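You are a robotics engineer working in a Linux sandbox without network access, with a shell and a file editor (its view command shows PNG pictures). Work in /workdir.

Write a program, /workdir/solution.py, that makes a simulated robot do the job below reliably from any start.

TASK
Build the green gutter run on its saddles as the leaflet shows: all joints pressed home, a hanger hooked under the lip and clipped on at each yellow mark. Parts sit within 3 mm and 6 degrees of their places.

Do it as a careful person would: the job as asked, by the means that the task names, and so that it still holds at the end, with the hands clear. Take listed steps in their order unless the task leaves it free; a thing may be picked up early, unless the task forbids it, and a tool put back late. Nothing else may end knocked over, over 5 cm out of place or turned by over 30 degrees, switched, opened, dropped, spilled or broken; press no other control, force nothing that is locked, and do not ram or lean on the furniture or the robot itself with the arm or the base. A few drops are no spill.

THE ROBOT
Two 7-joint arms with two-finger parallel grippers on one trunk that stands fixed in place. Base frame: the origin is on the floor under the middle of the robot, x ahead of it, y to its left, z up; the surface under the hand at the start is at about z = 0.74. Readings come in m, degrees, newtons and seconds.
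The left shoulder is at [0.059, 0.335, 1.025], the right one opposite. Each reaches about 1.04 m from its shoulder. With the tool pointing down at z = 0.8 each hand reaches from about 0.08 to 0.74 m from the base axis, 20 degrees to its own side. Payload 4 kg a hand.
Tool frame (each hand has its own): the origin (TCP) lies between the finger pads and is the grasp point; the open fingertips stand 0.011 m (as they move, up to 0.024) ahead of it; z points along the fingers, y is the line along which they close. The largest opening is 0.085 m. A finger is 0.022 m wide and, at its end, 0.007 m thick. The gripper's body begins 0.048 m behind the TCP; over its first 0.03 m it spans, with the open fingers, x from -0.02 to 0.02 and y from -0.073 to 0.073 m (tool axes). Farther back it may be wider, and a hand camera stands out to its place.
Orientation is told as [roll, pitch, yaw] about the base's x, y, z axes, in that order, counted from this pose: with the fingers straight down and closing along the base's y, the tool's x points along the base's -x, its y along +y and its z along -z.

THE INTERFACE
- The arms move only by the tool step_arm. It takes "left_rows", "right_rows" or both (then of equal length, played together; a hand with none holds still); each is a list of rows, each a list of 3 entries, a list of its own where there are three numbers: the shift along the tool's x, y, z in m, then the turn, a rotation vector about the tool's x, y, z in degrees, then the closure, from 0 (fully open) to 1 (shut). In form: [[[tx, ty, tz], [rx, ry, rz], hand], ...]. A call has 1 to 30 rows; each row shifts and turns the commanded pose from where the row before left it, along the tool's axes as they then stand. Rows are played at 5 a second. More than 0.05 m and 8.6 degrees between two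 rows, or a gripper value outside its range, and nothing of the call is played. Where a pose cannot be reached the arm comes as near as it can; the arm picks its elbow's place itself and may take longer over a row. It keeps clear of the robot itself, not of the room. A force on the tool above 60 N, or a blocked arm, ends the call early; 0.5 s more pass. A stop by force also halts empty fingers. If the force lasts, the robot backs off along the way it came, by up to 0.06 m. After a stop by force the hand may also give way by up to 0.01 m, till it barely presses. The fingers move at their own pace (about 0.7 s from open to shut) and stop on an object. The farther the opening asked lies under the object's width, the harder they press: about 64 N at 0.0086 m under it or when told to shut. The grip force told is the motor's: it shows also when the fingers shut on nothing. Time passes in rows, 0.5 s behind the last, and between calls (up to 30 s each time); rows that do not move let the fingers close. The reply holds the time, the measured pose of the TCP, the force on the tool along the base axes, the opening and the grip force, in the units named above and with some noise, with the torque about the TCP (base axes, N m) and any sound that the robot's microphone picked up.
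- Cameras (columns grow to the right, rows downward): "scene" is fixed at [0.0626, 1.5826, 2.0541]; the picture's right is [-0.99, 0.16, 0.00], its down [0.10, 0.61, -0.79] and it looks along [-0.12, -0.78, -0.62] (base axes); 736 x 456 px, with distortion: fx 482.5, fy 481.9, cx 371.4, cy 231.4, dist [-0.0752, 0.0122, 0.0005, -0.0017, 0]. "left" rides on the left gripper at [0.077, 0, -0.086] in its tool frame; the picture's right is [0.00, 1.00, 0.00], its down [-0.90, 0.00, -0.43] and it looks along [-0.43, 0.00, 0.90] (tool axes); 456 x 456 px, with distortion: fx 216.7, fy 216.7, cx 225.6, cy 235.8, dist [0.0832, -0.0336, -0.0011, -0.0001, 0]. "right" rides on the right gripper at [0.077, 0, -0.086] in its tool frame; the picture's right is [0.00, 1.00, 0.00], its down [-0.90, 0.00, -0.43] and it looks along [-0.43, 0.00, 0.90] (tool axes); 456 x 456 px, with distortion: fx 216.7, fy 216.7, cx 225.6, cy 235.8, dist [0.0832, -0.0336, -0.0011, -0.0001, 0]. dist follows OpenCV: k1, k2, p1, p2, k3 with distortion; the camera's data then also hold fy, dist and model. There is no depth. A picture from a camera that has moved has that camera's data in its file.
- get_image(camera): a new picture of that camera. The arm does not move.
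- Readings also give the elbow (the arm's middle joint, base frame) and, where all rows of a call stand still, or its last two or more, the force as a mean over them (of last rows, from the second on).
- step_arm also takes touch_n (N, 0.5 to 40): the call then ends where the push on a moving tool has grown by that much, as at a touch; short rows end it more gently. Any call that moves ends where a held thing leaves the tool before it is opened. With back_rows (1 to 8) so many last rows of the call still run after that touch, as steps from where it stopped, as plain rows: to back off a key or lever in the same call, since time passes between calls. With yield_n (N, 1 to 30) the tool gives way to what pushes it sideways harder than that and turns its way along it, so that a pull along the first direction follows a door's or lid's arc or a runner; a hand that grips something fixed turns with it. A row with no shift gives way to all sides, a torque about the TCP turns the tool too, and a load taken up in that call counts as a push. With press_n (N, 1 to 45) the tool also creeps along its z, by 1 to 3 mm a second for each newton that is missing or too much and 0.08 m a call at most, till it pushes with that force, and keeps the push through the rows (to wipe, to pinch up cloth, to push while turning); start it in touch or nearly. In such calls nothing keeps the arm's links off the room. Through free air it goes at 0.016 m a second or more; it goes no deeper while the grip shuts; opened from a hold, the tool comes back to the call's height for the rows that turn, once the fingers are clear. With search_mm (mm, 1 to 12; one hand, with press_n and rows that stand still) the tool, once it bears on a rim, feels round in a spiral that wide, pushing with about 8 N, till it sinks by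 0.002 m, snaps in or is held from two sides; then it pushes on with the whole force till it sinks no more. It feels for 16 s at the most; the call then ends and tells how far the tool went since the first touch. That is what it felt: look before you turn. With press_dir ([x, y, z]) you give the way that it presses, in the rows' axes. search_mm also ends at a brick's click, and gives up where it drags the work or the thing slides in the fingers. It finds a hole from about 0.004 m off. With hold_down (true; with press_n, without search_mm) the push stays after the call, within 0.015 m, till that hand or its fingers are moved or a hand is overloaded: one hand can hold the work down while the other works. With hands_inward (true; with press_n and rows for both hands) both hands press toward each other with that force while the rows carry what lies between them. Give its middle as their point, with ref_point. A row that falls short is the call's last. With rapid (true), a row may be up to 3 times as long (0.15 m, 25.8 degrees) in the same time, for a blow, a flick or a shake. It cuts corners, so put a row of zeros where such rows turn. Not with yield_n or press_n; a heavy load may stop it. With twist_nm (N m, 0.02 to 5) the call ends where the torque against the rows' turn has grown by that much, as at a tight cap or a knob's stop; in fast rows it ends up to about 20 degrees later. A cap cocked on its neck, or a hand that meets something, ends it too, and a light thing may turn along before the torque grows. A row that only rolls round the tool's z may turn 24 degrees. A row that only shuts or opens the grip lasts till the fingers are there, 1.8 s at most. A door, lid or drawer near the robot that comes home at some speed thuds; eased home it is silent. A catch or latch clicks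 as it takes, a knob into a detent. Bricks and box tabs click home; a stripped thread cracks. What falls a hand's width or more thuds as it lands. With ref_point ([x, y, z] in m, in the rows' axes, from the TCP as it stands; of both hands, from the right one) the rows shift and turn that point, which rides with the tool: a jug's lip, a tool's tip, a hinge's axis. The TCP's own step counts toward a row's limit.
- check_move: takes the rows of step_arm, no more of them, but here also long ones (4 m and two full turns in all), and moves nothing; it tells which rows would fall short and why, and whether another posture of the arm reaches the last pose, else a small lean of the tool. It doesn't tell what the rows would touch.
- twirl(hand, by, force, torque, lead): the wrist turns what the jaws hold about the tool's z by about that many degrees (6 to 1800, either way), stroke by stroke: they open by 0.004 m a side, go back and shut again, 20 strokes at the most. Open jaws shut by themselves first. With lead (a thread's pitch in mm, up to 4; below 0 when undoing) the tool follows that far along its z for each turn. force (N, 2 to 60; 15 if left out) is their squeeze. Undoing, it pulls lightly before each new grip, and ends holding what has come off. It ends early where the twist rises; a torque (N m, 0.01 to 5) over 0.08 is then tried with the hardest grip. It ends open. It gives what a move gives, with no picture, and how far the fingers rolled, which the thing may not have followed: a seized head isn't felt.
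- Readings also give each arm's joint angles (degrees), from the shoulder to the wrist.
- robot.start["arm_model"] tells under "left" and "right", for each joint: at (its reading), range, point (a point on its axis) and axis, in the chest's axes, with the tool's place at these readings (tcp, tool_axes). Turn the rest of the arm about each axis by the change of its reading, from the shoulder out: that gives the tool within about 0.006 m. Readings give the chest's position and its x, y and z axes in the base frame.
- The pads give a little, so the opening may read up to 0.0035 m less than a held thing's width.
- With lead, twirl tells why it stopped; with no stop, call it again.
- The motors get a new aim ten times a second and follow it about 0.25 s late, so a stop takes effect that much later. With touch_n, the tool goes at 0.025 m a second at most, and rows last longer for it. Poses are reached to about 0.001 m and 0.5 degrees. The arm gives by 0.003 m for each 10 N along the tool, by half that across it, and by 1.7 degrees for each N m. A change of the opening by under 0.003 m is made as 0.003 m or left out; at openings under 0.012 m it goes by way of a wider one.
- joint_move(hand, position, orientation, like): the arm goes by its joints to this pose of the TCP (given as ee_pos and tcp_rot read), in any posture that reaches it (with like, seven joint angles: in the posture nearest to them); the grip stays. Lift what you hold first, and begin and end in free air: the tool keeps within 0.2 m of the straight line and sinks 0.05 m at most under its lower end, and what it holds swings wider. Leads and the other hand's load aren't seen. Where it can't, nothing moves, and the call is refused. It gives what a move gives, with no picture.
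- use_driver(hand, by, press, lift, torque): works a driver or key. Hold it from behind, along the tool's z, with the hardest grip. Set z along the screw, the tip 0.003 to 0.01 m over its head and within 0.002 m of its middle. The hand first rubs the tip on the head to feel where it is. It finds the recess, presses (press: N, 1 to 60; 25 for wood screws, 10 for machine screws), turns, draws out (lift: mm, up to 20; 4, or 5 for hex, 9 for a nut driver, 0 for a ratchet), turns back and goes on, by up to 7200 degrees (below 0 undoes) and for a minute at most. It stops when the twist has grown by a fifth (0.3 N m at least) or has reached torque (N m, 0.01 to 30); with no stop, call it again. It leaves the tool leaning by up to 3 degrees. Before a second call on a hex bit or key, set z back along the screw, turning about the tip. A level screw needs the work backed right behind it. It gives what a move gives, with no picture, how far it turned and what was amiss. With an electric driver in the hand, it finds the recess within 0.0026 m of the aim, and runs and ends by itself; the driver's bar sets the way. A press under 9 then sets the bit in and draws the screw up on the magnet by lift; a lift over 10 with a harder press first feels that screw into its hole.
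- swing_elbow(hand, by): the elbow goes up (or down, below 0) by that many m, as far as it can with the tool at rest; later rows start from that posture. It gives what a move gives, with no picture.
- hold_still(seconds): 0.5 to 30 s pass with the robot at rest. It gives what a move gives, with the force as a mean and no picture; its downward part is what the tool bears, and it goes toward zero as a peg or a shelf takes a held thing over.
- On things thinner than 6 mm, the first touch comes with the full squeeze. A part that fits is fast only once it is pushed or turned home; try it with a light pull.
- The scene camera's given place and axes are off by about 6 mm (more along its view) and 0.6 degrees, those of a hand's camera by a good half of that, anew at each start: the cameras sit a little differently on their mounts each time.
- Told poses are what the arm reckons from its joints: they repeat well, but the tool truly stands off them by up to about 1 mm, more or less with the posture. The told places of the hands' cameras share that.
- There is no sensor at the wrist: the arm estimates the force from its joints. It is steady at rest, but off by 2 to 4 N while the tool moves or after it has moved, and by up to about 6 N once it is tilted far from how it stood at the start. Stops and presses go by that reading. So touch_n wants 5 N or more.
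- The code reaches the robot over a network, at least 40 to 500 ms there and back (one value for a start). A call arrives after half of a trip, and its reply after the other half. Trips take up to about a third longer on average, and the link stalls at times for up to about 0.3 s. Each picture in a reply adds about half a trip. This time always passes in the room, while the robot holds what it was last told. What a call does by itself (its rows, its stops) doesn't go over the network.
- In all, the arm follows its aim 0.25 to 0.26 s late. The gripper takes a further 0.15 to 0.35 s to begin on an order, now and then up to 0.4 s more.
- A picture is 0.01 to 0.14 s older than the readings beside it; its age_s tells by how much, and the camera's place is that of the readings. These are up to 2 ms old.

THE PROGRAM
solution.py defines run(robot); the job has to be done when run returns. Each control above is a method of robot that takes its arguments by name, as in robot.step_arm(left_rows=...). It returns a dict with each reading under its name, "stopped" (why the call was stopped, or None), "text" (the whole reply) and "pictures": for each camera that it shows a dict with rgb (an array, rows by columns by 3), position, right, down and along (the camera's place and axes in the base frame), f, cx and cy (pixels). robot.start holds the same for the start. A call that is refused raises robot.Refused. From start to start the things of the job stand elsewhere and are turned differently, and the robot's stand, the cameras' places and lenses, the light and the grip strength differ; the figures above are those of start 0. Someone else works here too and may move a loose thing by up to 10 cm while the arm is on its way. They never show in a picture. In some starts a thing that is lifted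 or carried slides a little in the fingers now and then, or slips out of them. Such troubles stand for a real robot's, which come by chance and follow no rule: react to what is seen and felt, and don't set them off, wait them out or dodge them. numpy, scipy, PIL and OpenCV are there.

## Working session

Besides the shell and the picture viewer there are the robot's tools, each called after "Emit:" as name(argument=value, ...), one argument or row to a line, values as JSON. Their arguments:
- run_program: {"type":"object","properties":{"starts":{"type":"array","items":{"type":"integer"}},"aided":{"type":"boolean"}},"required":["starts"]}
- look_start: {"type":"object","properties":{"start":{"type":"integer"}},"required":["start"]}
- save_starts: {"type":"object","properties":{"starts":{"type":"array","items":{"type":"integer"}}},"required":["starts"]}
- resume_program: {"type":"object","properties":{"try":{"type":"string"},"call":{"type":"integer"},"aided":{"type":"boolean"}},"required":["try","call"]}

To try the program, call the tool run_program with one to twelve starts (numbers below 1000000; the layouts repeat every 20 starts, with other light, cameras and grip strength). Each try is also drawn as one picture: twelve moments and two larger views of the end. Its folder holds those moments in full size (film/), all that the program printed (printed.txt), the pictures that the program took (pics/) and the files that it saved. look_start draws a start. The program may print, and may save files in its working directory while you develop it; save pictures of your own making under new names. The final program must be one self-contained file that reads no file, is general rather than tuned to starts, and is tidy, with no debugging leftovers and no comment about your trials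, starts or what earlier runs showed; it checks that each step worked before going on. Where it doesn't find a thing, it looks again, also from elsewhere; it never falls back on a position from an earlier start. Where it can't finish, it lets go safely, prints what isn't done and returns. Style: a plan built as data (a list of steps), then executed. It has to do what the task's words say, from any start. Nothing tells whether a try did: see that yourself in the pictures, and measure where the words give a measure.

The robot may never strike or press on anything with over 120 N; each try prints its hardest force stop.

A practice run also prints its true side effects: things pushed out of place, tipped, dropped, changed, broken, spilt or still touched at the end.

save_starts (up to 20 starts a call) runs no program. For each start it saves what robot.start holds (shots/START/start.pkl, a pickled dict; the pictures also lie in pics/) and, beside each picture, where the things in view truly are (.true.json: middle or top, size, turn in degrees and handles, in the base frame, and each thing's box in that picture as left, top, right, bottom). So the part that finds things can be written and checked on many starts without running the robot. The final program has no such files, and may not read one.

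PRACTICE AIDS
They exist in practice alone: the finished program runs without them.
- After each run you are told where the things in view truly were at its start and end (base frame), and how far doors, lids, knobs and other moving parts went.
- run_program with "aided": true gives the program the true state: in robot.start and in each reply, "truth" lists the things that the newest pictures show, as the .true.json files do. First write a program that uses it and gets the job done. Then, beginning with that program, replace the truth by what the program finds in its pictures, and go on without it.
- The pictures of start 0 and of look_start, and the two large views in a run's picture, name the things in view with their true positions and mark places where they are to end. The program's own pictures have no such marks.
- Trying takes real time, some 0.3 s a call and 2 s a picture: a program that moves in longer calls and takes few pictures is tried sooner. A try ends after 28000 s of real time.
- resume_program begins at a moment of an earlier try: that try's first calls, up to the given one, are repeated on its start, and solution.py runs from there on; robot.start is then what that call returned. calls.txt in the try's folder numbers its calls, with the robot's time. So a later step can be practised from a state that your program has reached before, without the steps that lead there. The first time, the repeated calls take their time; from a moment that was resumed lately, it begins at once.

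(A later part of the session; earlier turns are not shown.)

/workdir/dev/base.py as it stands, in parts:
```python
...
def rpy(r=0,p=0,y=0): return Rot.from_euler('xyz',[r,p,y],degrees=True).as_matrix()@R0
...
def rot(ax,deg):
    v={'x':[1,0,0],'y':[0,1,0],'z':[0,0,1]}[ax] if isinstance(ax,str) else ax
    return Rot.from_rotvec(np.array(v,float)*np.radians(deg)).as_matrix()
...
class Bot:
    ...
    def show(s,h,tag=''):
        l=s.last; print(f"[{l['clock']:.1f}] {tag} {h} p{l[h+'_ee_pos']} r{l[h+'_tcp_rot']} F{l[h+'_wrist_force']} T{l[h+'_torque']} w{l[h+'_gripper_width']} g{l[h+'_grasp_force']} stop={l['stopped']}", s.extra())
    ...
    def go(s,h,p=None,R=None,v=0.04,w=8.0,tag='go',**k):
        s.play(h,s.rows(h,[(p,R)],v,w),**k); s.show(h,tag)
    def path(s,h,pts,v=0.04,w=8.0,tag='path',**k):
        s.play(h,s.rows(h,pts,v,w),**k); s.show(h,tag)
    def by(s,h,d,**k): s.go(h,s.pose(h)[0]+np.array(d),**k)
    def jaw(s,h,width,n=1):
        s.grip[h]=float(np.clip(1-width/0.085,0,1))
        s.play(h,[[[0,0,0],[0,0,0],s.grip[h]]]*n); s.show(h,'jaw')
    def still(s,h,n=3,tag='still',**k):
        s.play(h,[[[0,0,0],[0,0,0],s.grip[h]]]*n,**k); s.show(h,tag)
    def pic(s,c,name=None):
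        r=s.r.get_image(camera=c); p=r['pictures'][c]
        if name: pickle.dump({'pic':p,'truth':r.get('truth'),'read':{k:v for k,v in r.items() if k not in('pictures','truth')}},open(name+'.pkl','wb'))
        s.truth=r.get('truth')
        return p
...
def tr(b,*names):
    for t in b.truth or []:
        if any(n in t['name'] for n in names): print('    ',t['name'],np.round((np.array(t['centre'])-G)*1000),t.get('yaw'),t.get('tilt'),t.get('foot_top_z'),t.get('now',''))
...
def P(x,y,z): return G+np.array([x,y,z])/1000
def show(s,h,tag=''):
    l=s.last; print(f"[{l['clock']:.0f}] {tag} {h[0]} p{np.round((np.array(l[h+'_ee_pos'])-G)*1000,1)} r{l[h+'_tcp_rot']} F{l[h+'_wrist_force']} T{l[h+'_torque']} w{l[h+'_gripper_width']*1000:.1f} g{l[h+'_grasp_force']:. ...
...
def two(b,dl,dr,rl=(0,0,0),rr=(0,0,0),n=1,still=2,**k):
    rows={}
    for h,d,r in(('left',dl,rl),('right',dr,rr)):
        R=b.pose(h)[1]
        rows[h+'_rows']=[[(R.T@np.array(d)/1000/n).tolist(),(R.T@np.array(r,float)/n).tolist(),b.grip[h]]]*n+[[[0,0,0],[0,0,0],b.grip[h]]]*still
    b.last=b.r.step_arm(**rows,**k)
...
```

```bash
cd /workdir; tail -n +9 $(ls -d runs/*|tail -1)/log.txt | cut -c1-150
```

```text
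[39] path l p[-37.4 185.   91.9] r[-0.1, 0.2, 179.9] F[0.7, 1.6, -0.7] T[-0.25, 0.16, 0.0] w2.4 g47  
[40] go l p[-37.1 166.5  91.6] r[-0.1, 0.1, 179.9] F[0.5, 1.2, -1.5] T[-0.17, 0.38, 0.09] w2.4 g46  
[42] push0 l p[-37.5 163.7  92. ] r[-0.1, 0.2, 179.9] F[0.4, 1.4, 0.0] T[-0.21, 0.2, 0.11] w2.4 g46  
[43] push1 l p[-37.1 161.8  92.3] r[-0.1, 0.2, 179.9] F[-0.1, 1.7, 1.0] T[-0.27, 0.14, 0.09] w2.4 g45  
[44] push2 l p[-37.6 161.4  92.5] r[-0.2, 0.1, -179.9] F[-0.3, 4.7, 1.4] T[-0.21, 0.24, 0.18] w2.4 g45  
[46] push3 l p[-37.8 160.4  92.4] r[-0.3, 0.2, -179.6] F[-0.4, 7.3, 2.8] T[-0.02, 0.18, 0.27] w2.4 g46  
[46]  r p[ 65.5 -90.   71.4] r[0.0, 44.8, -89.7] F[2.3, -7.3, -1.4] T[0.08, 0.28, 0.03] w2.4 g46  
     long green gutter [ 1. -2. 45.] -89.0 0 [0.788, 0.878] 
     green left-hand end cap [  0. 155.  43.] -179.0 90 [0.783, 0.878] 
[47] push4 l p[-38.  159.9  92.4] r[-0.6, 0.2, -179.5] F[0.0, 10.0, 2.8] T[0.02, 0.3, 0.27] w2.4 g46  
[48] push5 l p[-38.3 158.9  92.4] r[-0.9, 0.2, -179.2] F[0.3, 12.6, 2.1] T[0.16, 0.35, 0.35] w2.4 g46  
[50] push6 l p[-38.3 158.9  92.4] r[-1.0, 0.2, -179.2] F[-0.1, 15.6, 2.3] T[0.18, 0.35, 0.31] w2.4 g46  
[51] push7 l p[-38.2 158.8  92.6] r[-1.1, 0.1, -179.2] F[0.1, 19.2, 2.1] T[0.21, 0.37, 0.26] w2.4 g46  
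[51]  r p[ 65.7 -89.6  71.4] r[-0.2, 44.7, -89.7] F[-2.4, -21.1, 1.7] T[0.62, 0.24, 0.22] w2.4 g46  
     long green gutter [ 2. -2. 45.] -89.0 0 [0.788, 0.878] 
     green left-hand end cap [  0. 154.  43.] -179.0 89 [0.783, 0.878] 
[53] push8 l p[-38.2 158.7  92.7] r[-1.3, 0.1, -179.1] F[0.9, 24.5, 1.5] T[0.25, 0.4, 0.21] w2.4 g46  
[54] push9 l p[-38.2 158.7  92.8] r[-1.4, 0.1, -179.1] F[0.9, 28.1, 1.2] T[0.26, 0.42, 0.15] w2.4 g46  
[55] push10 l p[-38.2 158.6  92.9] r[-1.6, 0.1, -179.0] F[1.1, 31.8, 1.1] T[0.29, 0.46, 0.09] w2.4 g46  
[57] push11 l p[-38.  158.5  93. ] r[-1.7, 0.1, -178.9] F[1.2, 35.5, 0.8] T[0.29, 0.47, 0.06] w2.4 g46  
[57]  r p[ 66.1 -89.3  71.5] r[-0.5, 44.0, -89.9] F[-7.1, -34.7, 4.9] T[0.41, 0.31, 0.28] w2.4 g46  
     long green gutter [ 2. -2. 45.] -89.0 0 [0.788, 0.879] 
     green left-hand end cap [  0. 154.  43.] -179.0 89 [0.784, 0.879] 
[58] push12 l p[-38.  158.5  93.2] r[-1.8, 0.1, -178.9] F[1.3, 38.9, 0.6] T[0.32, 0.49, 0.01] w2.4 g46  
[60] push13 l p[-37.9 158.4  93.4] r[-2.1, 0.0, -179.0] F[2.0, 40.2, 0.3] T[0.3, 0.49, 0.04] w2.4 g46  
[61] push14 l p[-37.8 158.3  93.5] r[-2.5, 0.0, -179.2] F[2.4, 40.4, 1.5] T[0.3, 0.57, 0.11] w2.4 g46  
[62] push15 l p[-37.8 158.7  93.6] r[-2.8, 0.0, -179.4] F[4.1, 41.7, -0.9] T[0.2, 0.48, 0.23] w2.8 g46  
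[62]  r p[ 66.6 -89.1  71.7] r[-0.8, 43.2, -90.1] F[-10.6, -46.1, 8.2] T[0.12, 0.42, 0.35] w2.4 g47  
     long green gutter [ 2. -2. 46.] -89.0 1 [0.788, 0.879] 
     green left-hand end cap [  0. 155.  44.] -179.0 88 [0.784, 0.88] 
[64] push16 l p[-37.8 158.7  93.8] r[-3.0, 0.0, -179.5] F[4.8, 42.3, -1.2] T[0.16, 0.47, 0.32] w2.8 g46  
[65] push17 l p[-37.9 158.6  94. ] r[-3.3, 0.0, -179.6] F[5.3, 42.8, -1.7] T[0.11, 0.44, 0.41] w2.8 g46  
     long green gutter [ 2. -2. 46.] -89.0 1 [0.788, 0.88] 
     green left-hand end cap [  0. 155.  44.] -179.0 88 [0.784, 0.88] 
```

```bash
cd /workdir
cat > dev/e14.py <<'E'
def run(robot):
    b=Bot(robot)
    b.go('left',P(63,40,160),rpy(0,40,90)); b.jaw('left',0.03)
    b.go('left',P(63,40,70),v=0.02); b.jaw('left',0)
    jx=-163+66; jy=-256-13.5
    b.go('right',P(jx,jy,120),rpy(0,0,270)); b.jaw('right',0.02)
    b.go('right',P(jx,jy,-36+55),v=0.02); b.jaw('right',0)
    b.path('right',[(P(jx,jy,110),None),(P(66,-160-14-36,110),None)],v=0.02)
    b.go('right',P(66,-160-14-36,55-5),v=0.01)
    b.go('right',P(66,-160-14-5,55-5),v=0.004)
    b.still('right')
    T0=np.array(b.last['right_torque']);F0=b.F('right')
    for i in range(26):
        F=-(b.F('right')-F0)[1]; T=np.array(b.last['right_torque'])-T0
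        want=min(4+i*2.0,38); d=np.clip((want-F)*0.6,-1,3)
        rz=-np.clip((F*0.046-T[2])*2.5,-1,1) if F>3 else 0
        rx=-np.clip((F*-0.005-T[0])*2.0,-1,1) if F>3 else 0
        two(b,(0,-d*0.7,0),(0,d,0),rr=(rx,0,rz),n=2); b.show('right',f'push{i} {rx:.1f} {rz:.1f}')
        if i%5==4: b.show('left'); b.pic('right'); tr(b,'joiner','long')
        if 'snap' in b.last['text'] or b.last['stopped']: break
    b.show('left');b.pic('right'); tr(b,'joiner','long')
E
cat dev/base.py dev/e14.py > solution.py
```

```text
(no output)
```

Emit:
resume_program(
  try="006_start7",
  call=2,
  aided=true,
)

```text
start 7: the program ran to its end; ended at 77 s after 44 calls; force stops 0; side effects: run long is still touched; run joiner is still touched; picture: runs/024_start7/film.png
truly, at the start (base frame, m): long green gutter middle [0.52, 0.25, 0.833], turned -90.0 degrees; hidden hanger middle [0.357, 0.24, 0.773], turned -90.0 degrees; hidden hanger middle [0.357, 0.165, 0.773], turned -90.0 degrees; hidden hanger middle [0.357, 0.09, 0.773], turned -90.0 degrees; wire leaf strainer middle [0.346, 0.547, 0.789], turned 92.0 degrees; green slip joiner middle [0.357, -0.006, 0.799], turned 0.0 degrees; short green gutter middle [0.357, -0.18, 0.797], turned 0.0 degrees; green left-hand end cap middle [0.522, 0.518, 0.8], turned -180.0 degrees; green right-hand end cap middle [0.522, -0.215, 0.8], turned 0.0 degrees; drop outlet middle [0.354, 0.314, 0.768], turned 157.0 degrees; clip middle [0.42, 0.09, 0.774], turned to -6.0 degrees (shut -6.0, open 25.0); gutter kit board middle [0.45, 0.15, 0.768], turned -90.0 degrees; orange crew t-shirt middle [0.783, -0.152, 0.784], its own corners (two of the hem, then the upper outer ends) [[0.877, -0.144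, 0.743], [0.773, -0.171, 0.742], [0.864, -0.023, 0.752], [0.852, -0.212, 0.741]], the middle of its top edge [0.673, -0.12, 0.744], 12% lying open
truly, at the end (base frame, m): long green gutter middle [0.523, 0.252, 0.835], turned -90.0 degrees; hidden hanger middle [0.357, 0.24, 0.773], turned -90.0 degrees; hidden hanger middle [0.357, 0.165, 0.773], turned -90.0 degrees; hidden hanger middle [0.357, 0.09, 0.773], turned -90.0 degrees; wire leaf strainer middle [0.346, 0.547, 0.789], turned 92.0 degrees; green slip joiner middle [0.523, 0.092, 0.83], turned 0.0 degrees; short green gutter middle [0.357, -0.18, 0.797], turned 0.0 degrees; green left-hand end cap middle [0.522, 0.518, 0.8], turned -180.0 degrees; green right-hand end cap middle [0.522, -0.215, 0.8], turned 0.0 degrees; drop outlet middle [0.354, 0.314, 0.768], turned 157.0 degrees; gutter kit board middle [0.45, 0.15, 0.768], turned -90.0 degrees; clip middle [0.42, 0.09, 0.774], turned to -6.0 degrees (shut -6.0, open 25.0); gutter leaflet middle [0.871, 0.326, 0.873], turned -101.0 degrees; orange crew t-shirt middle [0.783, -0.152, 0.784], its own corners (two of the hem, then the upper outer ends) [[0.877, -0.144, 0.743], [0.773, -0.171, 0.742], [0.864, -0.023, 0.752], [0.852, -0.212, 0.741]], the middle of its top edge [0.673, -0.12, 0.744], 12% lying open
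truly, parts that move: clip turns from -6 (shut) to 25 (open) degrees: -6 at the start, -6 to -6 on the way, -6 at the end
```

```bash
cd /workdir; tail -n +11 $(ls -d runs/*|tail -1)/log.txt | cut -c1-140
```

```text
[40] go r p[  65.8 -179.    50.9] r[0.2, 0.0, -89.9] F[0.3, -1.5, -1.9] T[0.27, 0.01, -0.04] w2.0 g45  
[41] still r p[  65.7 -179.    50.7] r[0.1, -0.1, -89.9] F[0.1, -1.5, -1.9] T[0.29, 0.0, -0.05] w2.0 g45  
[42] push0 0.0 0.0 r p[  65.8 -176.7   50.6] r[0.2, -0.1, -89.9] F[-0.5, -1.1, -2.2] T[0.22, -0.02, -0.02] w2.0 g46  
[43] push1 0.0 0.0 r p[  66.1 -176.6   50.3] r[0.1, -0.1, -89.8] F[-0.8, -5.9, -1.8] T[0.47, 0.01, 0.13] w2.0 g45  
[45] push2 0.4 -0.1 r p[  66.6 -176.    49.7] r[-0.1, 0.0, -90.0] F[-1.3, -8.8, -1.8] T[0.31, -0.05, 0.31] w2.0 g45  
[46] push3 0.1 0.1 r p[  67.  -175.8   49.7] r[-0.1, 0.0, -89.9] F[-1.3, -10.8, -1.4] T[0.38, -0.01, 0.36] w2.0 g45  
[48] push4 0.3 -0.0 r p[  67.7 -175.7   49.2] r[-0.1, 0.3, -89.8] F[-1.8, -10.1, -0.2] T[-0.09, -0.15, 0.39] w2.0 g45  
[48]  l p[63.3 39.9 70.3] r[-0.3, 39.9, 90.2] F[2.2, 9.6, 0.8] T[0.08, 0.16, -0.06] w2.4 g46  
     long green gutter [ 1. -1. 45.] -90.0 0 [0.788, 0.879] 
     green slip joiner [   2. -163.   42.] 0.0 90 [0.782, 0.879] 
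[49] push5 -0.7 0.1 r p[  68.5 -174.2   50. ] r[0.1, -0.1, -89.2] F[-4.4, -12.8, -0.6] T[0.16, -0.4, 0.48] w2.0 g45  
[50] push6 -0.1 0.0 r p[  69.5 -173.5   49.8] r[0.1, 0.0, -89.2] F[-3.7, -16.7, 0.2] T[0.41, -0.29, 0.53] w2.0 g46  
[52] push7 0.4 -0.3 r p[  69.6 -173.2   49.8] r[0.2, 0.0, -89.4] F[-4.1, -20.0, 0.1] T[0.35, -0.25, 0.63] w2.4 g46  
[53] push8 0.3 -0.4 r p[  69.5 -173.2   49.8] r[0.2, 0.0, -89.6] F[-3.9, -20.1, 0.2] T[0.38, -0.24, 0.69] w2.4 g45  
[54] push9 0.4 -0.3 r p[  69.5 -173.3   49.5] r[0.0, 0.3, -90.1] F[-5.5, -23.1, 1.9] T[0.18, -0.37, 0.89] w2.4 g45  
[54]  l p[65.4 40.7 70.6] r[-0.2, 39.6, 90.4] F[2.1, 19.0, 1.5] T[0.02, 0.24, -0.25] w2.4 g47  
     long green gutter [ 3.  1. 46.] -90.0 0 [0.788, 0.88] 
     green slip joiner [   3. -161.   43.] 1.0 90 [0.782, 0.879] 
[56] push10 -0.0 -0.1 r p[  69.6 -173.2   49.5] r[-0.1, 0.3, -90.1] F[-6.2, -24.5, 1.4] T[0.27, -0.31, 0.9] w2.4 g45  
[57] push11 0.2 -0.3 r p[  69.5 -172.7   49.6] r[0.0, 0.4, -90.3] F[-6.7, -28.4, 1.6] T[0.39, -0.08, 0.96] w2.8 g46  
[59] push12 0.5 -0.6 r p[  69.4 -172.7   49.5] r[0.0, 0.4, -90.6] F[-6.4, -29.2, 2.5] T[0.41, 0.02, 0.98] w2.8 g46  
[60] push13 0.5 -0.6 r p[  69.6 -172.8   49.2] r[-0.2, 0.7, -91.4] F[-7.3, -31.2, 1.4] T[0.07, -0.12, 1.05] w3.2 g47  
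[61] push14 -0.1 -0.7 r p[  69.6 -172.    49.3] r[0.0, 0.8, -91.7] F[-7.3, -33.0, 1.4] T[0.57, -0.04, 1.07] w3.2 g46  
[61]  l p[65.  41.8 71.6] r[-0.1, 39.0, 90.6] F[1.9, 26.5, 0.9] T[-0.23, 0.32, -0.31] w2.4 g47  
     long green gutter [ 2.  2. 46.] -90.0 1 [0.787, 0.882] 
     green slip joiner [   4. -160.   42.] 1.0 91 [0.781, 0.879] 
[63] push15 0.9 -0.8 r p[  69.3 -172.    49. ] r[-0.1, 1.1, -92.5] F[-8.1, -32.4, 1.8] T[-0.12, -0.1, 1.21] w3.2 g47  
[64] push16 -0.5 -0.4 r p[  69.5 -171.6   49.3] r[-0.3, 0.9, -92.9] F[-8.1, -35.7, 3.8] T[0.42, -0.23, 1.17] w3.6 g47  
[66] push17 0.6 -0.9 r p[  69.2 -171.4   49. ] r[-0.5, 1.0, -93.7] F[-6.0, -37.3, 1.4] T[0.38, -0.23, 1.25] w3.6 g47  
[67] push18 0.5 -0.9 r p[  69.  -171.5   48.8] r[-0.5, 1.3, -94.2] F[-5.6, -36.6, 1.9] T[0.01, -0.19, 1.35] w4.0 g47  
[68] push19 -0.2 -0.5 r p[  68.8 -171.2   48.9] r[-0.6, 1.1, -95.1] F[-4.9, -37.9, 3.1] T[0.23, -0.12, 1.37] w4.4 g48  
[68]  l p[66.4 42.  71.5] r[0.0, 38.7, 90.7] F[2.0, 35.1, 3.3] T[-0.1, 0.55, -0.52] w2.4 g46  
     long green gutter [ 3.  3. 47.] -90.0 1 [0.787, 0.882] 
     green slip joiner [   3. -158.   42.] 0.0 91 [0.781, 0.879] 
[70] push20 0.2 -0.6 r p[  68.8 -171.2   48.9] r[-0.7, 1.1, -95.6] F[-4.2, -38.1, 2.0] T[0.09, -0.16, 1.45] w4.8 g49  
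[71] push21 -0.0 -0.5 r p[  68.7 -171.2   48.9] r[-0.6, 1.1, -96.0] F[-4.3, -37.7, 2.3] T[0.01, -0.14, 1.46] w4.8 g49  
[72] push22 -0.2 -0.4 r p[  68.7 -171.1   48.9] r[-0.6, 1.1, -96.3] F[-4.1, -38.1, 2.5] T[0.11, -0.16, 1.47] w5.2 g49  
[74] push23 0.0 -0.4 r p[  68.4 -171.    48.8] r[-0.7, 1.1, -96.9] F[-4.1, -38.5, 2.4] T[0.2, -0.19, 1.48] w5.6 g49  
[75] push24 0.2 -0.4 r p[  68.4 -171.    48.8] r[-0.7, 1.0, -97.2] F[-4.3, -38.9, 2.7] T[0.25, -0.28, 1.46] w5.6 g49  
[75]  l p[66.5 41.9 71.7] r[0.1, 38.5, 90.8] F[2.5, 38.4, 2.9] T[-0.03, 0.57, -0.57] w2.4 g46  
     long green gutter [ 3.  3. 47.] -90.0 1 [0.787, 0.882] 
     green slip joiner [   3. -158.   42.] 0.0 91 [0.781, 0.879] 
[77] push25 0.3 -0.5 r p[  68.4 -171.    48.7] r[-0.8, 1.1, -97.6] F[-3.8, -39.9, 2.8] T[0.12, -0.39, 1.52] w6.0 g50  
[77]  l p[66.5 41.8 72. ] r[0.1, 38.3, 90.7] F[2.3, 38.3, 2.9] T[0.03, 0.62, -0.55] w2.4 g47  
     long green gutter [ 3.  2. 47.] -90.0 1 [0.787, 0.883] 
     green slip joiner [   3. -158.   42.] 0.0 91 [0.781, 0.879] 
```

```bash
cd /workdir; head -20 runs/024_start7/calls.txt | cut -c1-120; cat > dev/e15.py <<'E'
def run(robot):
    b=Bot(robot)
    b.show('right'); b.show('left')
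    two(b,(0,-44,0),(0,-42,0),n=8); b.show('right'); b.show('left'); b.pic('right','a'); tr(b,'joiner','long')
    for i in range(20):
        two(b,(-0.3,-2.5,-1.0*(i>1)),(0,-1.0*(i<4),0),n=2); b.show('left',f'push{i}')
        if i%4==3: b.show('right'); b.pic('right'); tr(b,'joiner','long')
        if 'snap' in b.last['text'] or b.last['stopped']: break
    b.show('right');b.pic('right','b'); tr(b,'joiner','long')
E
cat dev/base.py dev/e15.py > solution.py
```

```text
1 8.7 s joint_move
2 16.7 s joint_move
3 19.9 s step_arm
4 21.4 s step_arm
5 23.1 s step_arm
6 24.5 s step_arm
7 27.6 s step_arm
8 29.1 s step_arm
9 30.9 s step_arm
10 32.2 s step_arm
11 35.6 s step_arm
12 37.4 s step_arm
13 39.5 s step_arm
14 40.7 s step_arm
15 42.0 s step_arm
16 43.4 s step_arm
17 44.8 s step_arm
18 46.1 s step_arm
19 47.5 s step_arm
20 47.6 s get_image
```

Emit:
resume_program(
  try="024_start7",
  call=15,
  aided=true,
)

```text
start 7: the program ran to its end; ended at 64 s after 20 calls; force stops 0; side effects: run long is still touched; run joiner is still touched; picture: runs/025_start7/film.png
truly, at the start (base frame, m): long green gutter middle [0.52, 0.25, 0.833], turned -90.0 degrees; hidden hanger middle [0.357, 0.24, 0.773], turned -90.0 degrees; hidden hanger middle [0.357, 0.165, 0.773], turned -90.0 degrees; hidden hanger middle [0.357, 0.09, 0.773], turned -90.0 degrees; wire leaf strainer middle [0.346, 0.547, 0.789], turned 92.0 degrees; green slip joiner middle [0.357, -0.006, 0.799], turned 0.0 degrees; short green gutter middle [0.357, -0.18, 0.797], turned 0.0 degrees; green left-hand end cap middle [0.522, 0.518, 0.8], turned -180.0 degrees; green right-hand end cap middle [0.522, -0.215, 0.8], turned 0.0 degrees; drop outlet middle [0.354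, 0.314, 0.768], turned 157.0 degrees; clip middle [0.42, 0.09, 0.774], turned to -6.0 degrees (shut -6.0, open 25.0); gutter kit board middle [0.45, 0.15, 0.768], turned -90.0 degrees; orange crew t-shirt middle [0.783, -0.152, 0.784], its own corners (two of the hem, then the upper outer ends) [[0.877, -0.144, 0.743], [0.773, -0.171, 0.742], [0.864, -0.023, 0.752], [0.852, -0.212, 0.741]], the middle of its top edge [0.673, -0.12, 0.744], 12% lying open
truly, at the end (base frame, m): long green gutter middle [0.521, 0.196, 0.833], turned -90.0 degrees; hidden hanger middle [0.358, 0.231, 0.773], turned -90.0 degrees; hidden hanger middle [0.358, 0.156, 0.773], turned -90.0 degrees; hidden hanger middle [0.358, 0.081, 0.773], turned -90.0 degrees; wire leaf strainer middle [0.347, 0.538, 0.789], turned 92.0 degrees; green slip joiner middle [0.521, 0.035, 0.831], turned 0.0 degrees; short green gutter middle [0.357, -0.189, 0.797], turned 0.0 degrees; green left-hand end cap middle [0.523, 0.507, 0.8], turned 180.0 degrees; green right-hand end cap middle [0.522, -0.228, 0.8], turned 0.0 degrees; drop outlet middle [0.355, 0.305, 0.768], turned 157.0 degrees; clip middle [0.421, 0.08, 0.774], turned to -6.0 degrees (shut -6.0, open 25.0); gutter kit board middle [0.451, 0.14, 0.768], turned -90.0 degrees; orange crew t-shirt middle [0.783, -0.152, 0.784], its own corners (two of the hem, then the upper outer ends) [[0.877, -0.144, 0.743], [0.773, -0.171, 0.742], [0.864, -0.023, 0.752], [0.852, -0.212, 0.741]], the middle of its top edge [0.673, -0.12, 0.744], 12% lying open; gutter leaflet middle [0.871, 0.326, 0.873], turned -101.0 degrees
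truly, parts that move: clip turns from -6 (shut) to 25 (open) degrees: -6 at the start, -6 to -6 on the way, -6 at the end
```

```bash
cd /workdir; cat $(ls -d runs/*|tail -1)/log.txt | cut -c1-140
```

```text
[42]  r p[  65.7 -176.9   50.6] r[0.2, -0.1, -89.9] F[-0.5, -1.1, -2.2] T[0.22, -0.02, -0.02] w2.0 g46  
[42]  l p[62.7 39.2 70.1] r[-0.4, 40.2, 89.8] F[3.6, 1.5, -0.9] T[0.08, 0.19, -0.04] w2.4 g47  
[45]  r p[  65.8 -218.1   50.8] r[0.2, 0.1, -89.9] F[-0.4, -1.6, -2.5] T[0.03, -0.04, 0.0] w2.0 g45  
[45]  l p[63.3 -2.3 70. ] r[-0.2, 40.1, 89.9] F[0.6, 7.4, 0.0] T[-0.16, 0.06, 0.2] w2.4 g46  
     long green gutter [  0. -42.  45.] -90.0 0 [0.788, 0.878] 
     green slip joiner [   0. -205.   43.] 0.0 90 [0.783, 0.879] 
[46] push0 l p[63.4 -2.6 70.2] r[-0.2, 39.9, 89.9] F[0.0, 9.6, 1.1] T[-0.03, 0.05, 0.13] w2.4 g46  
[48] push1 l p[63.3 -2.7 70.3] r[-0.3, 39.9, 89.9] F[1.1, 12.5, 1.5] T[-0.04, 0.07, 0.08] w2.4 g46  
[49] push2 l p[63.8 -3.5 70.2] r[-0.3, 39.8, 89.8] F[0.8, 15.1, 3.4] T[-0.07, 0.12, 0.03] w2.4 g46  
[50] push3 l p[64.  -3.9 70.1] r[-0.3, 39.9, 89.8] F[1.3, 17.0, 4.5] T[-0.12, 0.13, -0.03] w2.4 g47  
[50]  r p[  65.4 -218.6   50.5] r[0.4, 0.6, -89.8] F[-0.1, 3.8, -2.5] T[0.3, -0.17, -0.04] w2.0 g45  
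     long green gutter [  1. -43.  45.] -90.0 0 [0.787, 0.879] 
     green slip joiner [   0. -205.   43.] 0.0 91 [0.783, 0.879] 
[52] push4 l p[64.  -4.1 70.2] r[-0.4, 39.9, 89.7] F[1.7, 19.7, 6.5] T[-0.17, 0.17, -0.11] w2.4 g46  
[53] push5 l p[64.  -4.6 70.2] r[-0.4, 39.8, 89.8] F[0.1, 22.4, 8.7] T[-0.2, 0.13, -0.12] w2.4 g46  
[54] push6 l p[64.2 -5.2 70.1] r[-0.5, 39.8, 89.8] F[0.7, 24.9, 10.5] T[-0.19, 0.18, -0.2] w2.4 g47  
[56] push7 l p[64.2 -5.7 69.8] r[-0.5, 39.7, 89.8] F[1.8, 26.5, 12.0] T[-0.2, 0.25, -0.22] w2.4 g47  
[56]  r p[  65.5 -220.4   50.5] r[0.3, 0.6, -89.8] F[-1.8, 1.9, -1.9] T[0.3, -0.2, -0.03] w2.0 g45  
     long green gutter [  1. -45.  45.] -91.0 0 [0.788, 0.878] 
     green slip joiner [   0. -207.   43.] 0.0 91 [0.783, 0.879] 
[57] push8 l p[64.2 -6.7 69.9] r[-0.5, 39.6, 89.8] F[1.0, 29.9, 14.2] T[-0.18, 0.28, -0.31] w2.4 g47  
[59] push9 l p[64.2 -7.2 69.9] r[-0.6, 39.6, 89.8] F[1.4, 32.2, 16.0] T[-0.17, 0.34, -0.36] w2.4 g47  
[60] push10 l p[64.3 -8.1 69.7] r[-0.5, 39.5, 89.8] F[-0.1, 33.6, 17.8] T[-0.1, 0.34, -0.4] w2.4 g46  
[61] push11 l p[64.3 -8.4 69.7] r[-0.6, 39.3, 89.8] F[0.0, 36.4, 19.8] T[-0.09, 0.37, -0.45] w2.4 g46  
[61]  r p[  65.4 -222.6   50.8] r[0.3, 0.4, -89.9] F[-0.6, -2.5, -2.1] T[0.22, -0.04, -0.04] w2.0 g45  
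     long green gutter [  1. -47.  45.] -91.0 0 [0.788, 0.878] 
     green slip joiner [   0. -209.   43.] 0.0 90 [0.783, 0.879] 
[63] push12 l p[64.3 -9.  69.8] r[-0.6, 39.2, 89.8] F[-0.8, 39.0, 22.5] T[-0.03, 0.5, -0.52] w2.8 g47  
[64] push13 l p[ 64.3 -15.   69.5] r[-0.7, 39.0, 90.0] F[1.3, 33.8, 24.2] T[0.42, 0.6, -0.53] w2.4 g46  heard: snap
[64]  r p[  66.3 -228.3   50.7] r[0.3, -0.1, -90.0] F[-3.8, -10.1, -1.2] T[0.13, -0.22, -0.07] w2.0 g45  heard: snap
     long green gutter [  1. -54.  45.] -90.0 0 [0.788, 0.878] 
     green slip joiner [   1. -215.   43.] 0.0 90 [0.783, 0.879] 
```

```bash
cd /workdir
cat > dev/e16.py <<'E'
def run(robot):
    global G
    b=Bot(robot)
    two(b,(0,25,10),(0,3,0),n=4); b.show('left'); b.show('right')
    b.jaw('right',0.02); b.by('right',[0,0,0.08])
    two(b,(0,40,0),(0,0,0),n=4); b.show('left'); b.pic('left'); tr(b,'joiner','long','board','short')
    b.still('left')
    G=G+np.array([0.001,-0.0095,0])
    b.go('right',P(-164+63,-430,130),rpy(0,0,270))
    b.go('right',P(-164+63,-430,-36+60),v=0.02); b.jaw('right',0)
    b.path('right',[(P(-101,-430,130),None),(P(63,-310,130),None)],v=0.03)
    b.go('right',P(63,-310,60.5),v=0.01)
    b.pic('right'); tr(b,'joiner','long','board','short')
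E
cat dev/base.py dev/e16.py > solution.py
```

```text
(no output)
```

Emit:
resume_program(
  try="025_start7",
  call=35,
  aided=true,
)

```text
start 7: the program ran to its end; ended at 81 s after 12 calls; force stops 0; side effects: run long is still touched; run short is still touched; picture: runs/026_start7/film.png
truly, at the start (base frame, m): long green gutter middle [0.52, 0.25, 0.833], turned -90.0 degrees; hidden hanger middle [0.357, 0.24, 0.773], turned -90.0 degrees; hidden hanger middle [0.357, 0.165, 0.773], turned -90.0 degrees; hidden hanger middle [0.357, 0.09, 0.773], turned -90.0 degrees; wire leaf strainer middle [0.346, 0.547, 0.789], turned 92.0 degrees; green slip joiner middle [0.357, -0.006, 0.799], turned 0.0 degrees; short green gutter middle [0.357, -0.18, 0.797], turned 0.0 degrees; green left-hand end cap middle [0.522, 0.518, 0.8], turned -180.0 degrees; green right-hand end cap middle [0.522, -0.215, 0.8], turned 0.0 degrees; drop outlet middle [0.354, 0.314, 0.768], turned 157.0 degrees; clip middle [0.42, 0.09, 0.774], turned to -6.0 degrees (shut -6.0, open 25.0); gutter kit board middle [0.45, 0.15, 0.768], turned -90.0 degrees; orange crew t-shirt middle [0.783, -0.152, 0.784], its own corners (two of the hem, then the upper outer ends) [[0.877, -0.144, 0.743], [0.773, -0.171, 0.742], [0.864, -0.023, 0.752], [0.852, -0.212, 0.741]], the middle of its top edge [0.673, -0.12, 0.744], 12% lying open
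truly, at the end (base frame, m): long green gutter middle [0.52, 0.231, 0.833], turned -90.0 degrees; hidden hanger middle [0.358, 0.231, 0.773], turned -90.0 degrees; hidden hanger middle [0.358, 0.156, 0.773], turned -90.0 degrees; hidden hanger middle [0.357, 0.081, 0.773], turned -90.0 degrees; wire leaf strainer middle [0.347, 0.538, 0.789], turned 92.0 degrees; green slip joiner middle [0.52, 0.07, 0.832], turned 0.0 degrees; short green gutter middle [0.521, -0.069, 0.833], turned 0.0 degrees; green left-hand end cap middle [0.523, 0.507, 0.8], turned 180.0 degrees; green right-hand end cap middle [0.522, -0.228, 0.8], turned 0.0 degrees; drop outlet middle [0.355, 0.305, 0.768], turned 157.0 degrees; gutter kit board middle [0.45, 0.14, 0.768], turned -90.0 degrees; orange crew t-shirt middle [0.783, -0.152, 0.784], its own corners (two of the hem, then the upper outer ends) [[0.877, -0.144, 0.743], [0.773, -0.171, 0.742], [0.864, -0.023, 0.752], [0.852, -0.212, 0.741]], the middle of its top edge [0.673, -0.12, 0.744], 12% lying open; gutter leaflet middle [0.871, 0.326, 0.873], turned -101.0 degrees; folded crew t-shirt middle [0.666, -0.459, 0.749], turned -91.0 degrees; folded crew t-shirt middle [0.649, -0.464, 0.769], turned -89.0 degrees
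truly, parts that move: clip turns from -6 (shut) to 25 (open) degrees: -6 at the start, -6 to -6 on the way, -6 at the end
```

```bash
cd /workdir; cat $(ls -d runs/*|tail -1)/log.txt | cut -c1-140; tail -3 runs/025_start7/calls.txt
```

```text
[66]  l p[ 64.  -11.2  69.8] r[-0.7, 39.1, 89.8] F[11.7, 3.0, 3.6] T[0.86, 0.23, -0.06] w2.4 g46  
[66]  r p[  66.7 -225.3   51. ] r[0.4, -0.2, -89.9] F[-2.3, -7.8, -0.9] T[-0.05, -0.33, 0.07] w2.0 g45  
[67] jaw r p[  65.9 -219.2   50.9] r[-0.1, 0.0, -89.9] F[0.7, 0.1, -1.3] T[0.03, 0.12, -0.21] w20.0 g0  
[68] go r p[  65.1 -219.7  131. ] r[-0.1, 0.1, -89.9] F[0.0, -1.6, -1.9] T[0.27, 0.07, -0.16] w20.0 g0  
[70]  l p[62.5 20.3 71.1] r[-1.6, 39.8, 89.0] F[11.1, -5.3, 3.7] T[0.25, -0.4, 0.14] w2.4 g46  
     long green gutter [  0. -19.  45.] -90.0 1 [0.787, 0.88] 
     green slip joiner [   0. -180.   44.] 0.0 90 [0.783, 0.88] 
     short green gutter [-163. -439.    9.] 0.0 90 [0.752, 0.842] 
     gutter kit board [ -69. -110.  -20.] -90.0 0 [0.74, 0.797] 
[71] still l p[62.5 20.3 71.1] r[-1.6, 39.8, 89.0] F[11.1, -5.3, 3.7] T[0.23, -0.4, 0.13] w2.4 g46  
[73] go r p[-101.4 -430.4  129.3] r[0.1, 0.2, -89.9] F[-1.6, -0.4, 0.5] T[0.13, -0.03, 0.03] w20.0 g0  
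[75] go r p[-101.1 -430.1   23.6] r[-0.2, 0.0, -89.9] F[0.3, 1.2, 0.3] T[-0.09, 0.33, -0.06] w20.0 g0  
[76] jaw r p[-100.9 -430.2   24.5] r[-0.1, 0.0, -89.9] F[0.1, 0.7, 1.0] T[-0.21, 0.33, -0.16] w2.4 g46  
[79] path r p[  63.1 -309.6  129.8] r[-0.1, 0.0, -89.9] F[-0.2, -0.5, -3.2] T[0.11, 0.13, -0.18] w2.4 g46  
[81] go r p[  63.5 -310.1   65. ] r[0.0, 0.0, -89.9] F[0.0, -3.3, 4.9] T[0.7, 0.2, -0.14] w2.4 g46  
     long green gutter [-1. -9. 45.] -90.0 1 [0.787, 0.88] 
     green slip joiner [  -1. -170.   44.] 0.0 90 [0.783, 0.88] 
     short green gutter [   0. -310.   45.] 0.0 90 [0.788, 0.878] 
     gutter kit board [ -71. -100.  -20.] -90.0 0 [0.74, 0.797] 
33 62.8 s step_arm
34 64.2 s step_arm
35 64.2 s get_image
```

```bash
cd /workdir; tail -2 runs/026_start7/calls.txt; cat > dev/e17.py <<'E'
def run(robot):
    global G
    b=Bot(robot)
    G=G+np.array([0.001,-0.0095,0])
    two(b,(4,3,-1),(0,0,4),n=2); b.show('left'); b.show('right')
    two(b,(0,0,0),(0,40,0),n=10); b.show('left'); b.show('right'); b.pic('right'); tr(b,'joiner','long','short')
    b.jaw('right',0.02); b.by('right',[0,0,0.08])
    b.grip['right']=1
    b.go('right',P(22,-395,140),rpy(0,0,180)); b.go('right',P(22,-395,15),v=0.02); b.go('right',P(22,-372,15),v=0.01)
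    b.pic('right','a'); tr(b,'joiner','long','short')
    for i in range(22):
        two(b,(0,-1.2*(i>1),-0.5*(i>1)),(0,2.0,0),n=2); b.show('right',f'push{i}')
        if i%4==3: b.show('left'); b.pic('right'); tr(b,'joiner','long','short')
        if 'snap' in b.last['text'] or b.last['stopped']: break
    b.show('left');b.pic('right','b'); tr(b,'joiner','long','short','board')
E
cat dev/base.py dev/e17.py > solution.py
```

```text
46 81.2 s step_arm
47 81.2 s get_image
```

Emit:
resume_program(
  try="026_start7",
  call=47,
  aided=true,
)

```text
start 7: the program ran to its end; ended at 125 s after 37 calls; force stops 0; side effects: run long is still touched; run short is still touched; picture: runs/027_start7/film.png
truly, at the start (base frame, m): long green gutter middle [0.52, 0.25, 0.833], turned -90.0 degrees; hidden hanger middle [0.357, 0.24, 0.773], turned -90.0 degrees; hidden hanger middle [0.357, 0.165, 0.773], turned -90.0 degrees; hidden hanger middle [0.357, 0.09, 0.773], turned -90.0 degrees; wire leaf strainer middle [0.346, 0.547, 0.789], turned 92.0 degrees; green slip joiner middle [0.357, -0.006, 0.799], turned 0.0 degrees; short green gutter middle [0.357, -0.18, 0.797], turned 0.0 degrees; green left-hand end cap middle [0.522, 0.518, 0.8], turned -180.0 degrees; green right-hand end cap middle [0.522, -0.215, 0.8], turned 0.0 degrees; drop outlet middle [0.354, 0.314, 0.768], turned 157.0 degrees; clip middle [0.42, 0.09, 0.774], turned to -6.0 degrees (shut -6.0, open 25.0); gutter kit board middle [0.45, 0.15, 0.768], turned -90.0 degrees; orange crew t-shirt middle [0.783, -0.152, 0.784], its own corners (two of the hem, then the upper outer ends) [[0.877, -0.144, 0.743], [0.773, -0.171, 0.742], [0.864, -0.023, 0.752], [0.852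, -0.212, 0.741]], the middle of its top edge [0.673, -0.12, 0.744], 12% lying open
truly, at the end (base frame, m): long green gutter middle [0.523, 0.24, 0.833], turned -90.0 degrees; hidden hanger middle [0.358, 0.231, 0.773], turned -90.0 degrees; hidden hanger middle [0.358, 0.156, 0.773], turned -90.0 degrees; hidden hanger middle [0.357, 0.081, 0.773], turned -90.0 degrees; wire leaf strainer middle [0.347, 0.538, 0.789], turned 92.0 degrees; green slip joiner middle [0.522, 0.079, 0.831], turned 0.0 degrees; short green gutter middle [0.523, -0.018, 0.833], turned 0.0 degrees; green left-hand end cap middle [0.523, 0.508, 0.8], turned 180.0 degrees; green right-hand end cap middle [0.522, -0.228, 0.8], turned 0.0 degrees; drop outlet middle [0.355, 0.305, 0.768], turned 157.0 degrees; gutter kit board middle [0.45, 0.14, 0.768], turned -90.0 degrees; orange crew t-shirt middle [0.783, -0.152, 0.784], its own corners (two of the hem, then the upper outer ends) [[0.877, -0.144, 0.743], [0.773, -0.171, 0.742], [0.864, -0.023, 0.752], [0.852, -0.212, 0.741]], the middle of its top edge [0.673, -0.12, 0.744], 12% lying open; gutter leaflet middle [0.871, 0.326, 0.873], turned -101.0 degrees; folded crew t-shirt middle [0.666, -0.459, 0.749], turned -91.0 degrees; folded crew t-shirt middle [0.649, -0.464, 0.769], turned -89.0 degrees
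truly, parts that move: clip turns from -6 (shut) to 25 (open) degrees: -6 at the start, -6 to -6 on the way, -6 at the end
```

```bash
cd /workdir; cat $(ls -d runs/*|tail -1)/log.txt | cut -c1-140
```

```text
[83]  l p[62.8 33.3 69.4] r[-0.4, 40.1, 89.7] F[4.5, -3.3, 6.5] T[0.35, 0.01, 0.3] w2.4 g46  
[83]  r p[  63.2 -311.2   64.4] r[-0.1, 0.0, -89.9] F[-0.3, -1.7, -3.4] T[0.25, -0.13, -0.17] w2.4 g46  
[86]  l p[62.8 33.3 69.4] r[-0.4, 40.1, 89.7] F[4.5, -3.4, 6.5] T[0.31, 0.02, 0.31] w2.4 g47  
[86]  r p[  62.4 -271.2   64.4] r[-0.1, 0.0, -89.9] F[-0.7, -1.1, -1.3] T[0.15, -0.07, -0.03] w2.4 g46  
     long green gutter [ 0. -6. 45.] -90.0 0 [0.788, 0.878] 
     green slip joiner [  -1. -167.   43.] 0.0 90 [0.783, 0.879] 
     short green gutter [  -1. -270.   49.] 0.0 90 [0.792, 0.882] 
[87] jaw r p[  62.9 -271.    64.8] r[0.0, 0.0, -89.9] F[-1.8, -0.6, -0.3] T[0.05, -0.15, 0.0] w20.0 g0  
[88] go r p[  62.5 -270.7  144.6] r[-0.1, 0.1, -89.9] F[-0.2, -0.6, -2.3] T[-0.01, 0.09, -0.03] w20.0 g0  
[91] go r p[  21.5 -395.3  139.3] r[0.0, 0.2, 179.7] F[0.1, -0.5, -1.6] T[0.1, 0.05, -0.09] w0.0 g41  
[93] go r p[  21.7 -395.2   14.7] r[-0.1, 0.1, 179.8] F[-1.2, -2.2, 0.3] T[0.31, -0.01, 0.01] w0.0 g42  
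[94] go r p[  22.6 -372.3   14.9] r[0.0, 0.1, 179.8] F[0.5, -2.1, -1.5] T[0.09, 0.19, -0.29] w0.0 g41  
     long green gutter [ 0. -6. 45.] -90.0 0 [0.788, 0.878] 
     green slip joiner [  -1. -167.   43.] 0.0 90 [0.783, 0.879] 
     short green gutter [   0. -264.   45.] 0.0 90 [0.788, 0.878] 
[96] push0 r p[  22.2 -370.6   15.3] r[0.0, 0.2, 179.8] F[-0.6, -3.4, -1.7] T[0.12, 0.14, -0.29] w0.0 g42  
[97] push1 r p[  22.9 -369.8   15.1] r[0.1, 0.1, 179.8] F[-1.6, -5.1, -0.5] T[0.1, 0.05, -0.3] w0.0 g42  
[98] push2 r p[  22.8 -369.7   15.1] r[0.2, 0.1, 179.8] F[-1.1, -6.8, -0.4] T[0.1, 0.03, -0.29] w0.0 g41  
[100] push3 r p[  23.1 -369.3   15.1] r[0.4, 0.1, 179.7] F[-1.3, -9.8, -1.0] T[0.06, 0.06, -0.24] w0.0 g41  
[100]  l p[62.8 36.2 69.3] r[-0.4, 40.1, 89.8] F[4.8, 2.5, 6.6] T[0.16, 0.15, 0.13] w2.4 g46  
     long green gutter [ 0. -4. 45.] -90.0 0 [0.788, 0.878] 
     green slip joiner [   0. -164.   43.] 0.0 90 [0.783, 0.879] 
     short green gutter [   0. -262.   45.] 0.0 90 [0.788, 0.878] 
[101] push4 r p[  22.8 -369.1   14.9] r[0.4, 0.0, 179.7] F[-1.9, -11.0, -0.6] T[0.06, 0.06, -0.23] w0.0 g42  
[102] push5 r p[  22.9 -368.7   14.9] r[0.6, 0.0, 179.6] F[-2.7, -14.5, 0.7] T[0.07, -0.01, -0.2] w0.0 g42  
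[104] push6 r p[  22.9 -368.6   15. ] r[0.8, 0.0, 179.6] F[-3.1, -17.3, 1.4] T[0.05, -0.01, -0.17] w0.0 g42  
[105] push7 r p[  23.  -368.7   15. ] r[0.9, 0.0, 179.5] F[-2.6, -19.0, 1.6] T[0.03, -0.01, -0.17] w0.0 g41  
[105]  l p[62.8 36.6 69.3] r[-0.4, 40.1, 89.9] F[1.5, 9.8, 11.2] T[0.14, 0.18, -0.01] w2.4 g46  
     long green gutter [ 0. -3. 45.] -90.0 0 [0.788, 0.878] 
     green slip joiner [   0. -164.   43.] 0.0 90 [0.783, 0.879] 
     short green gutter [   0. -262.   45.] 0.0 90 [0.788, 0.878] 
[106] push8 r p[  23.1 -367.9   15.1] r[1.0, 0.0, 179.5] F[-1.7, -20.6, 1.7] T[-0.1, 0.09, -0.13] w0.0 g42  
[108] push9 r p[  23.3 -367.5   15.1] r[1.1, 0.0, 179.4] F[-1.7, -23.3, 2.5] T[-0.04, 0.03, -0.14] w0.0 g42  
[109] push10 r p[  23.7 -367.3   15.1] r[1.3, -0.1, 179.4] F[-2.7, -25.7, 3.7] T[-0.02, 0.11, -0.13] w0.0 g42  
[111] push11 r p[  23.8 -367.1   15.1] r[1.4, -0.1, 179.4] F[-2.5, -27.6, 3.9] T[-0.04, 0.13, -0.12] w0.0 g42  
[111]  l p[63.  37.5 69.4] r[-0.5, 40.0, 89.8] F[1.0, 18.3, 17.3] T[0.01, 0.37, -0.25] w2.4 g47  
     long green gutter [ 0. -2. 45.] -90.0 0 [0.788, 0.878] 
     green slip joiner [  -1. -162.   43.] 0.0 90 [0.783, 0.879] 
     short green gutter [   0. -260.   45.] 1.0 90 [0.788, 0.878] 
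[112] push12 r p[  23.9 -367.    15.2] r[1.6, -0.2, 179.3] F[-3.1, -30.3, 4.3] T[-0.07, 0.12, -0.09] w0.0 g42  
[114] push13 r p[  23.9 -366.9   15.2] r[1.7, -0.2, 179.3] F[-2.7, -31.8, 4.6] T[-0.09, 0.12, -0.09] w0.0 g42  
[115] push14 r p[  23.9 -366.4   15. ] r[1.8, -0.2, 179.2] F[-2.9, -34.4, 5.1] T[-0.09, 0.18, -0.06] w0.0 g41  
[116] push15 r p[  23.9 -366.3   15. ] r[1.9, -0.2, 179.1] F[-2.5, -36.2, 5.3] T[-0.12, 0.2, -0.07] w0.0 g41  
[116]  l p[63.8 38.  69.3] r[-0.5, 39.8, 89.8] F[-1.0, 25.4, 21.3] T[0.01, 0.37, -0.34] w2.4 g46  
     long green gutter [ 1. -2. 45.] -90.0 0 [0.788, 0.878] 
     green slip joiner [  -1. -162.   43.] 0.0 90 [0.783, 0.879] 
     short green gutter [   1. -260.   45.] 1.0 90 [0.788, 0.878] 
[118] push16 r p[  24.  -366.    15.1] r[2.1, -0.3, 179.1] F[-3.2, -38.8, 5.1] T[-0.14, 0.15, -0.07] w0.0 g42  
[119] push17 r p[  24.1 -365.5   15.5] r[2.2, -0.3, 179.1] F[-4.4, -40.2, 5.6] T[-0.17, 0.12, -0.04] w0.0 g42  
[120] push18 r p[  24.2 -365.    15.5] r[2.3, -0.4, 179.0] F[-4.1, -43.4, 7.0] T[-0.07, 0.21, 0.0] w0.0 g42  
[122] push19 r p[  24.1 -364.8   15.5] r[2.5, -0.4, 179.1] F[-4.0, -44.4, 7.0] T[-0.11, 0.24, 0.02] w0.0 g41  
[122]  l p[64.7 38.6 69.3] r[-0.5, 39.4, 89.9] F[-2.9, 32.3, 24.6] T[0.01, 0.35, -0.43] w2.4 g46  
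     long green gutter [ 2. -1. 45.] -90.0 0 [0.788, 0.878] 
     green slip joiner [   1. -161.   43.] 0.0 90 [0.783, 0.879] 
     short green gutter [   1. -258.   45.] 0.0 90 [0.788, 0.879] 
[123] push20 r p[  24.3 -364.6   15.6] r[2.9, -0.4, 179.4] F[-4.9, -44.3, 6.9] T[-0.2, 0.37, -0.01] w0.0 g42  
[124] push21 r p[  24.4 -364.4   15.6] r[3.3, -0.4, 179.8] F[-5.8, -45.6, 6.6] T[-0.12, 0.46, 0.01] w0.0 g41  
[124]  l p[65.  38.6 69.3] r[-0.5, 39.2, 90.0] F[-1.7, 35.2, 26.3] T[0.05, 0.4, -0.47] w2.4 g47  
     long green gutter [ 2. -1. 45.] -90.0 0 [0.788, 0.878] 
     green slip joiner [   1. -161.   43.] 0.0 90 [0.783, 0.879] 
     short green gutter [   2. -258.   45.] 0.0 90 [0.788, 0.879] 
     gutter kit board [ -71. -100.  -20.] -90.0 0 [0.74, 0.797] 
```

```bash
cd /workdir; sed -n '48,57p' runs/027_start7/calls.txt; cat > dev/e18.py <<'E'
def run(robot):
    global G
    b=Bot(robot)
    G=G+np.array([0.001,-0.0095,0])
    R=rot('x',35)@rpy(0,0,180)
    b.go('right',P(22,-380,140),R); b.go('right',P(22,-380,17.5),v=0.02); b.go('right',P(22,-361,17.5),v=0.006)
    b.pic('right','a'); tr(b,'joiner','long','short')
    for i in range(24):
        two(b,(0,-1.5*(i>1),-0.4*(i>1)),(0,2.2,0),n=2); b.show('right',f'push{i}')
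        if i%4==3: b.show('left'); b.pic('right'); tr(b,'joiner','short')
        if 'snap' in b.last['text'] or b.last['stopped']: break
    b.show('left');b.pic('right','b'); tr(b,'joiner','long','short','board')
E
cat dev/base.py dev/e18.py > solution.py
```

```text
48 82.7 s step_arm
49 85.6 s step_arm
50 85.7 s get_image
51 86.9 s step_arm
52 87.8 s step_arm
53 90.9 s step_arm
54 92.9 s step_arm
55 94.0 s step_arm
56 94.1 s get_image
57 95.5 s step_arm
```

Emit:
resume_program(
  try="027_start7",
  call=52,
  aided=true,
)

```text
start 7: the program ran to its end; ended at 129 s after 35 calls; force stops 0; side effects: run long is still touched; run short is still touched; picture: runs/028_start7/film.png
truly, at the start (base frame, m): long green gutter middle [0.52, 0.25, 0.833], turned -90.0 degrees; hidden hanger middle [0.357, 0.24, 0.773], turned -90.0 degrees; hidden hanger middle [0.357, 0.165, 0.773], turned -90.0 degrees; hidden hanger middle [0.357, 0.09, 0.773], turned -90.0 degrees; wire leaf strainer middle [0.346, 0.547, 0.789], turned 92.0 degrees; green slip joiner middle [0.357, -0.006, 0.799], turned 0.0 degrees; short green gutter middle [0.357, -0.18, 0.797], turned 0.0 degrees; green left-hand end cap middle [0.522, 0.518, 0.8], turned -180.0 degrees; green right-hand end cap middle [0.522, -0.215, 0.8], turned 0.0 degrees; drop outlet middle [0.354, 0.314, 0.768], turned 157.0 degrees; clip middle [0.42, 0.09, 0.774], turned to -6.0 degrees (shut -6.0, open 25.0); gutter kit board middle [0.45, 0.15, 0.768], turned -90.0 degrees; orange crew t-shirt middle [0.783, -0.152, 0.784], its own corners (two of the hem, then the upper outer ends) [[0.877, -0.144, 0.743], [0.773, -0.171, 0.742], [0.864, -0.023, 0.752], [0.852, -0.212,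 0.741]], the middle of its top edge [0.673, -0.12, 0.744], 12% lying open
truly, at the end (base frame, m): long green gutter middle [0.523, 0.241, 0.833], turned -90.0 degrees; hidden hanger middle [0.358, 0.231, 0.773], turned -90.0 degrees; hidden hanger middle [0.358, 0.156, 0.773], turned -90.0 degrees; hidden hanger middle [0.358, 0.081, 0.773], turned -90.0 degrees; wire leaf strainer middle [0.347, 0.538, 0.789], turned 92.0 degrees; green slip joiner middle [0.522, 0.08, 0.831], turned 0.0 degrees; short green gutter middle [0.523, -0.017, 0.833], turned 0.0 degrees; green left-hand end cap middle [0.523, 0.508, 0.8], turned 180.0 degrees; drop outlet middle [0.355, 0.305, 0.768], turned 157.0 degrees; gutter kit board middle [0.451, 0.14, 0.768], turned -90.0 degrees; orange crew t-shirt middle [0.783, -0.152, 0.784], its own corners (two of the hem, then the upper outer ends) [[0.877, -0.144, 0.743], [0.773, -0.171, 0.742], [0.864, -0.023, 0.752], [0.852, -0.212, 0.741]], the middle of its top edge [0.673, -0.12, 0.744], 12% lying open; gutter leaflet middle [0.871, 0.326, 0.873], turned -101.0 degrees; folded crew t-shirt middle [0.666, -0.459, 0.749], turned -91.0 degrees; folded crew t-shirt middle [0.649, -0.464, 0.769], turned -89.0 degrees
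truly, parts that move: clip turns from -6 (shut) to 25 (open) degrees: -6 at the start, -6 to -6 on the way, -6 at the end
```

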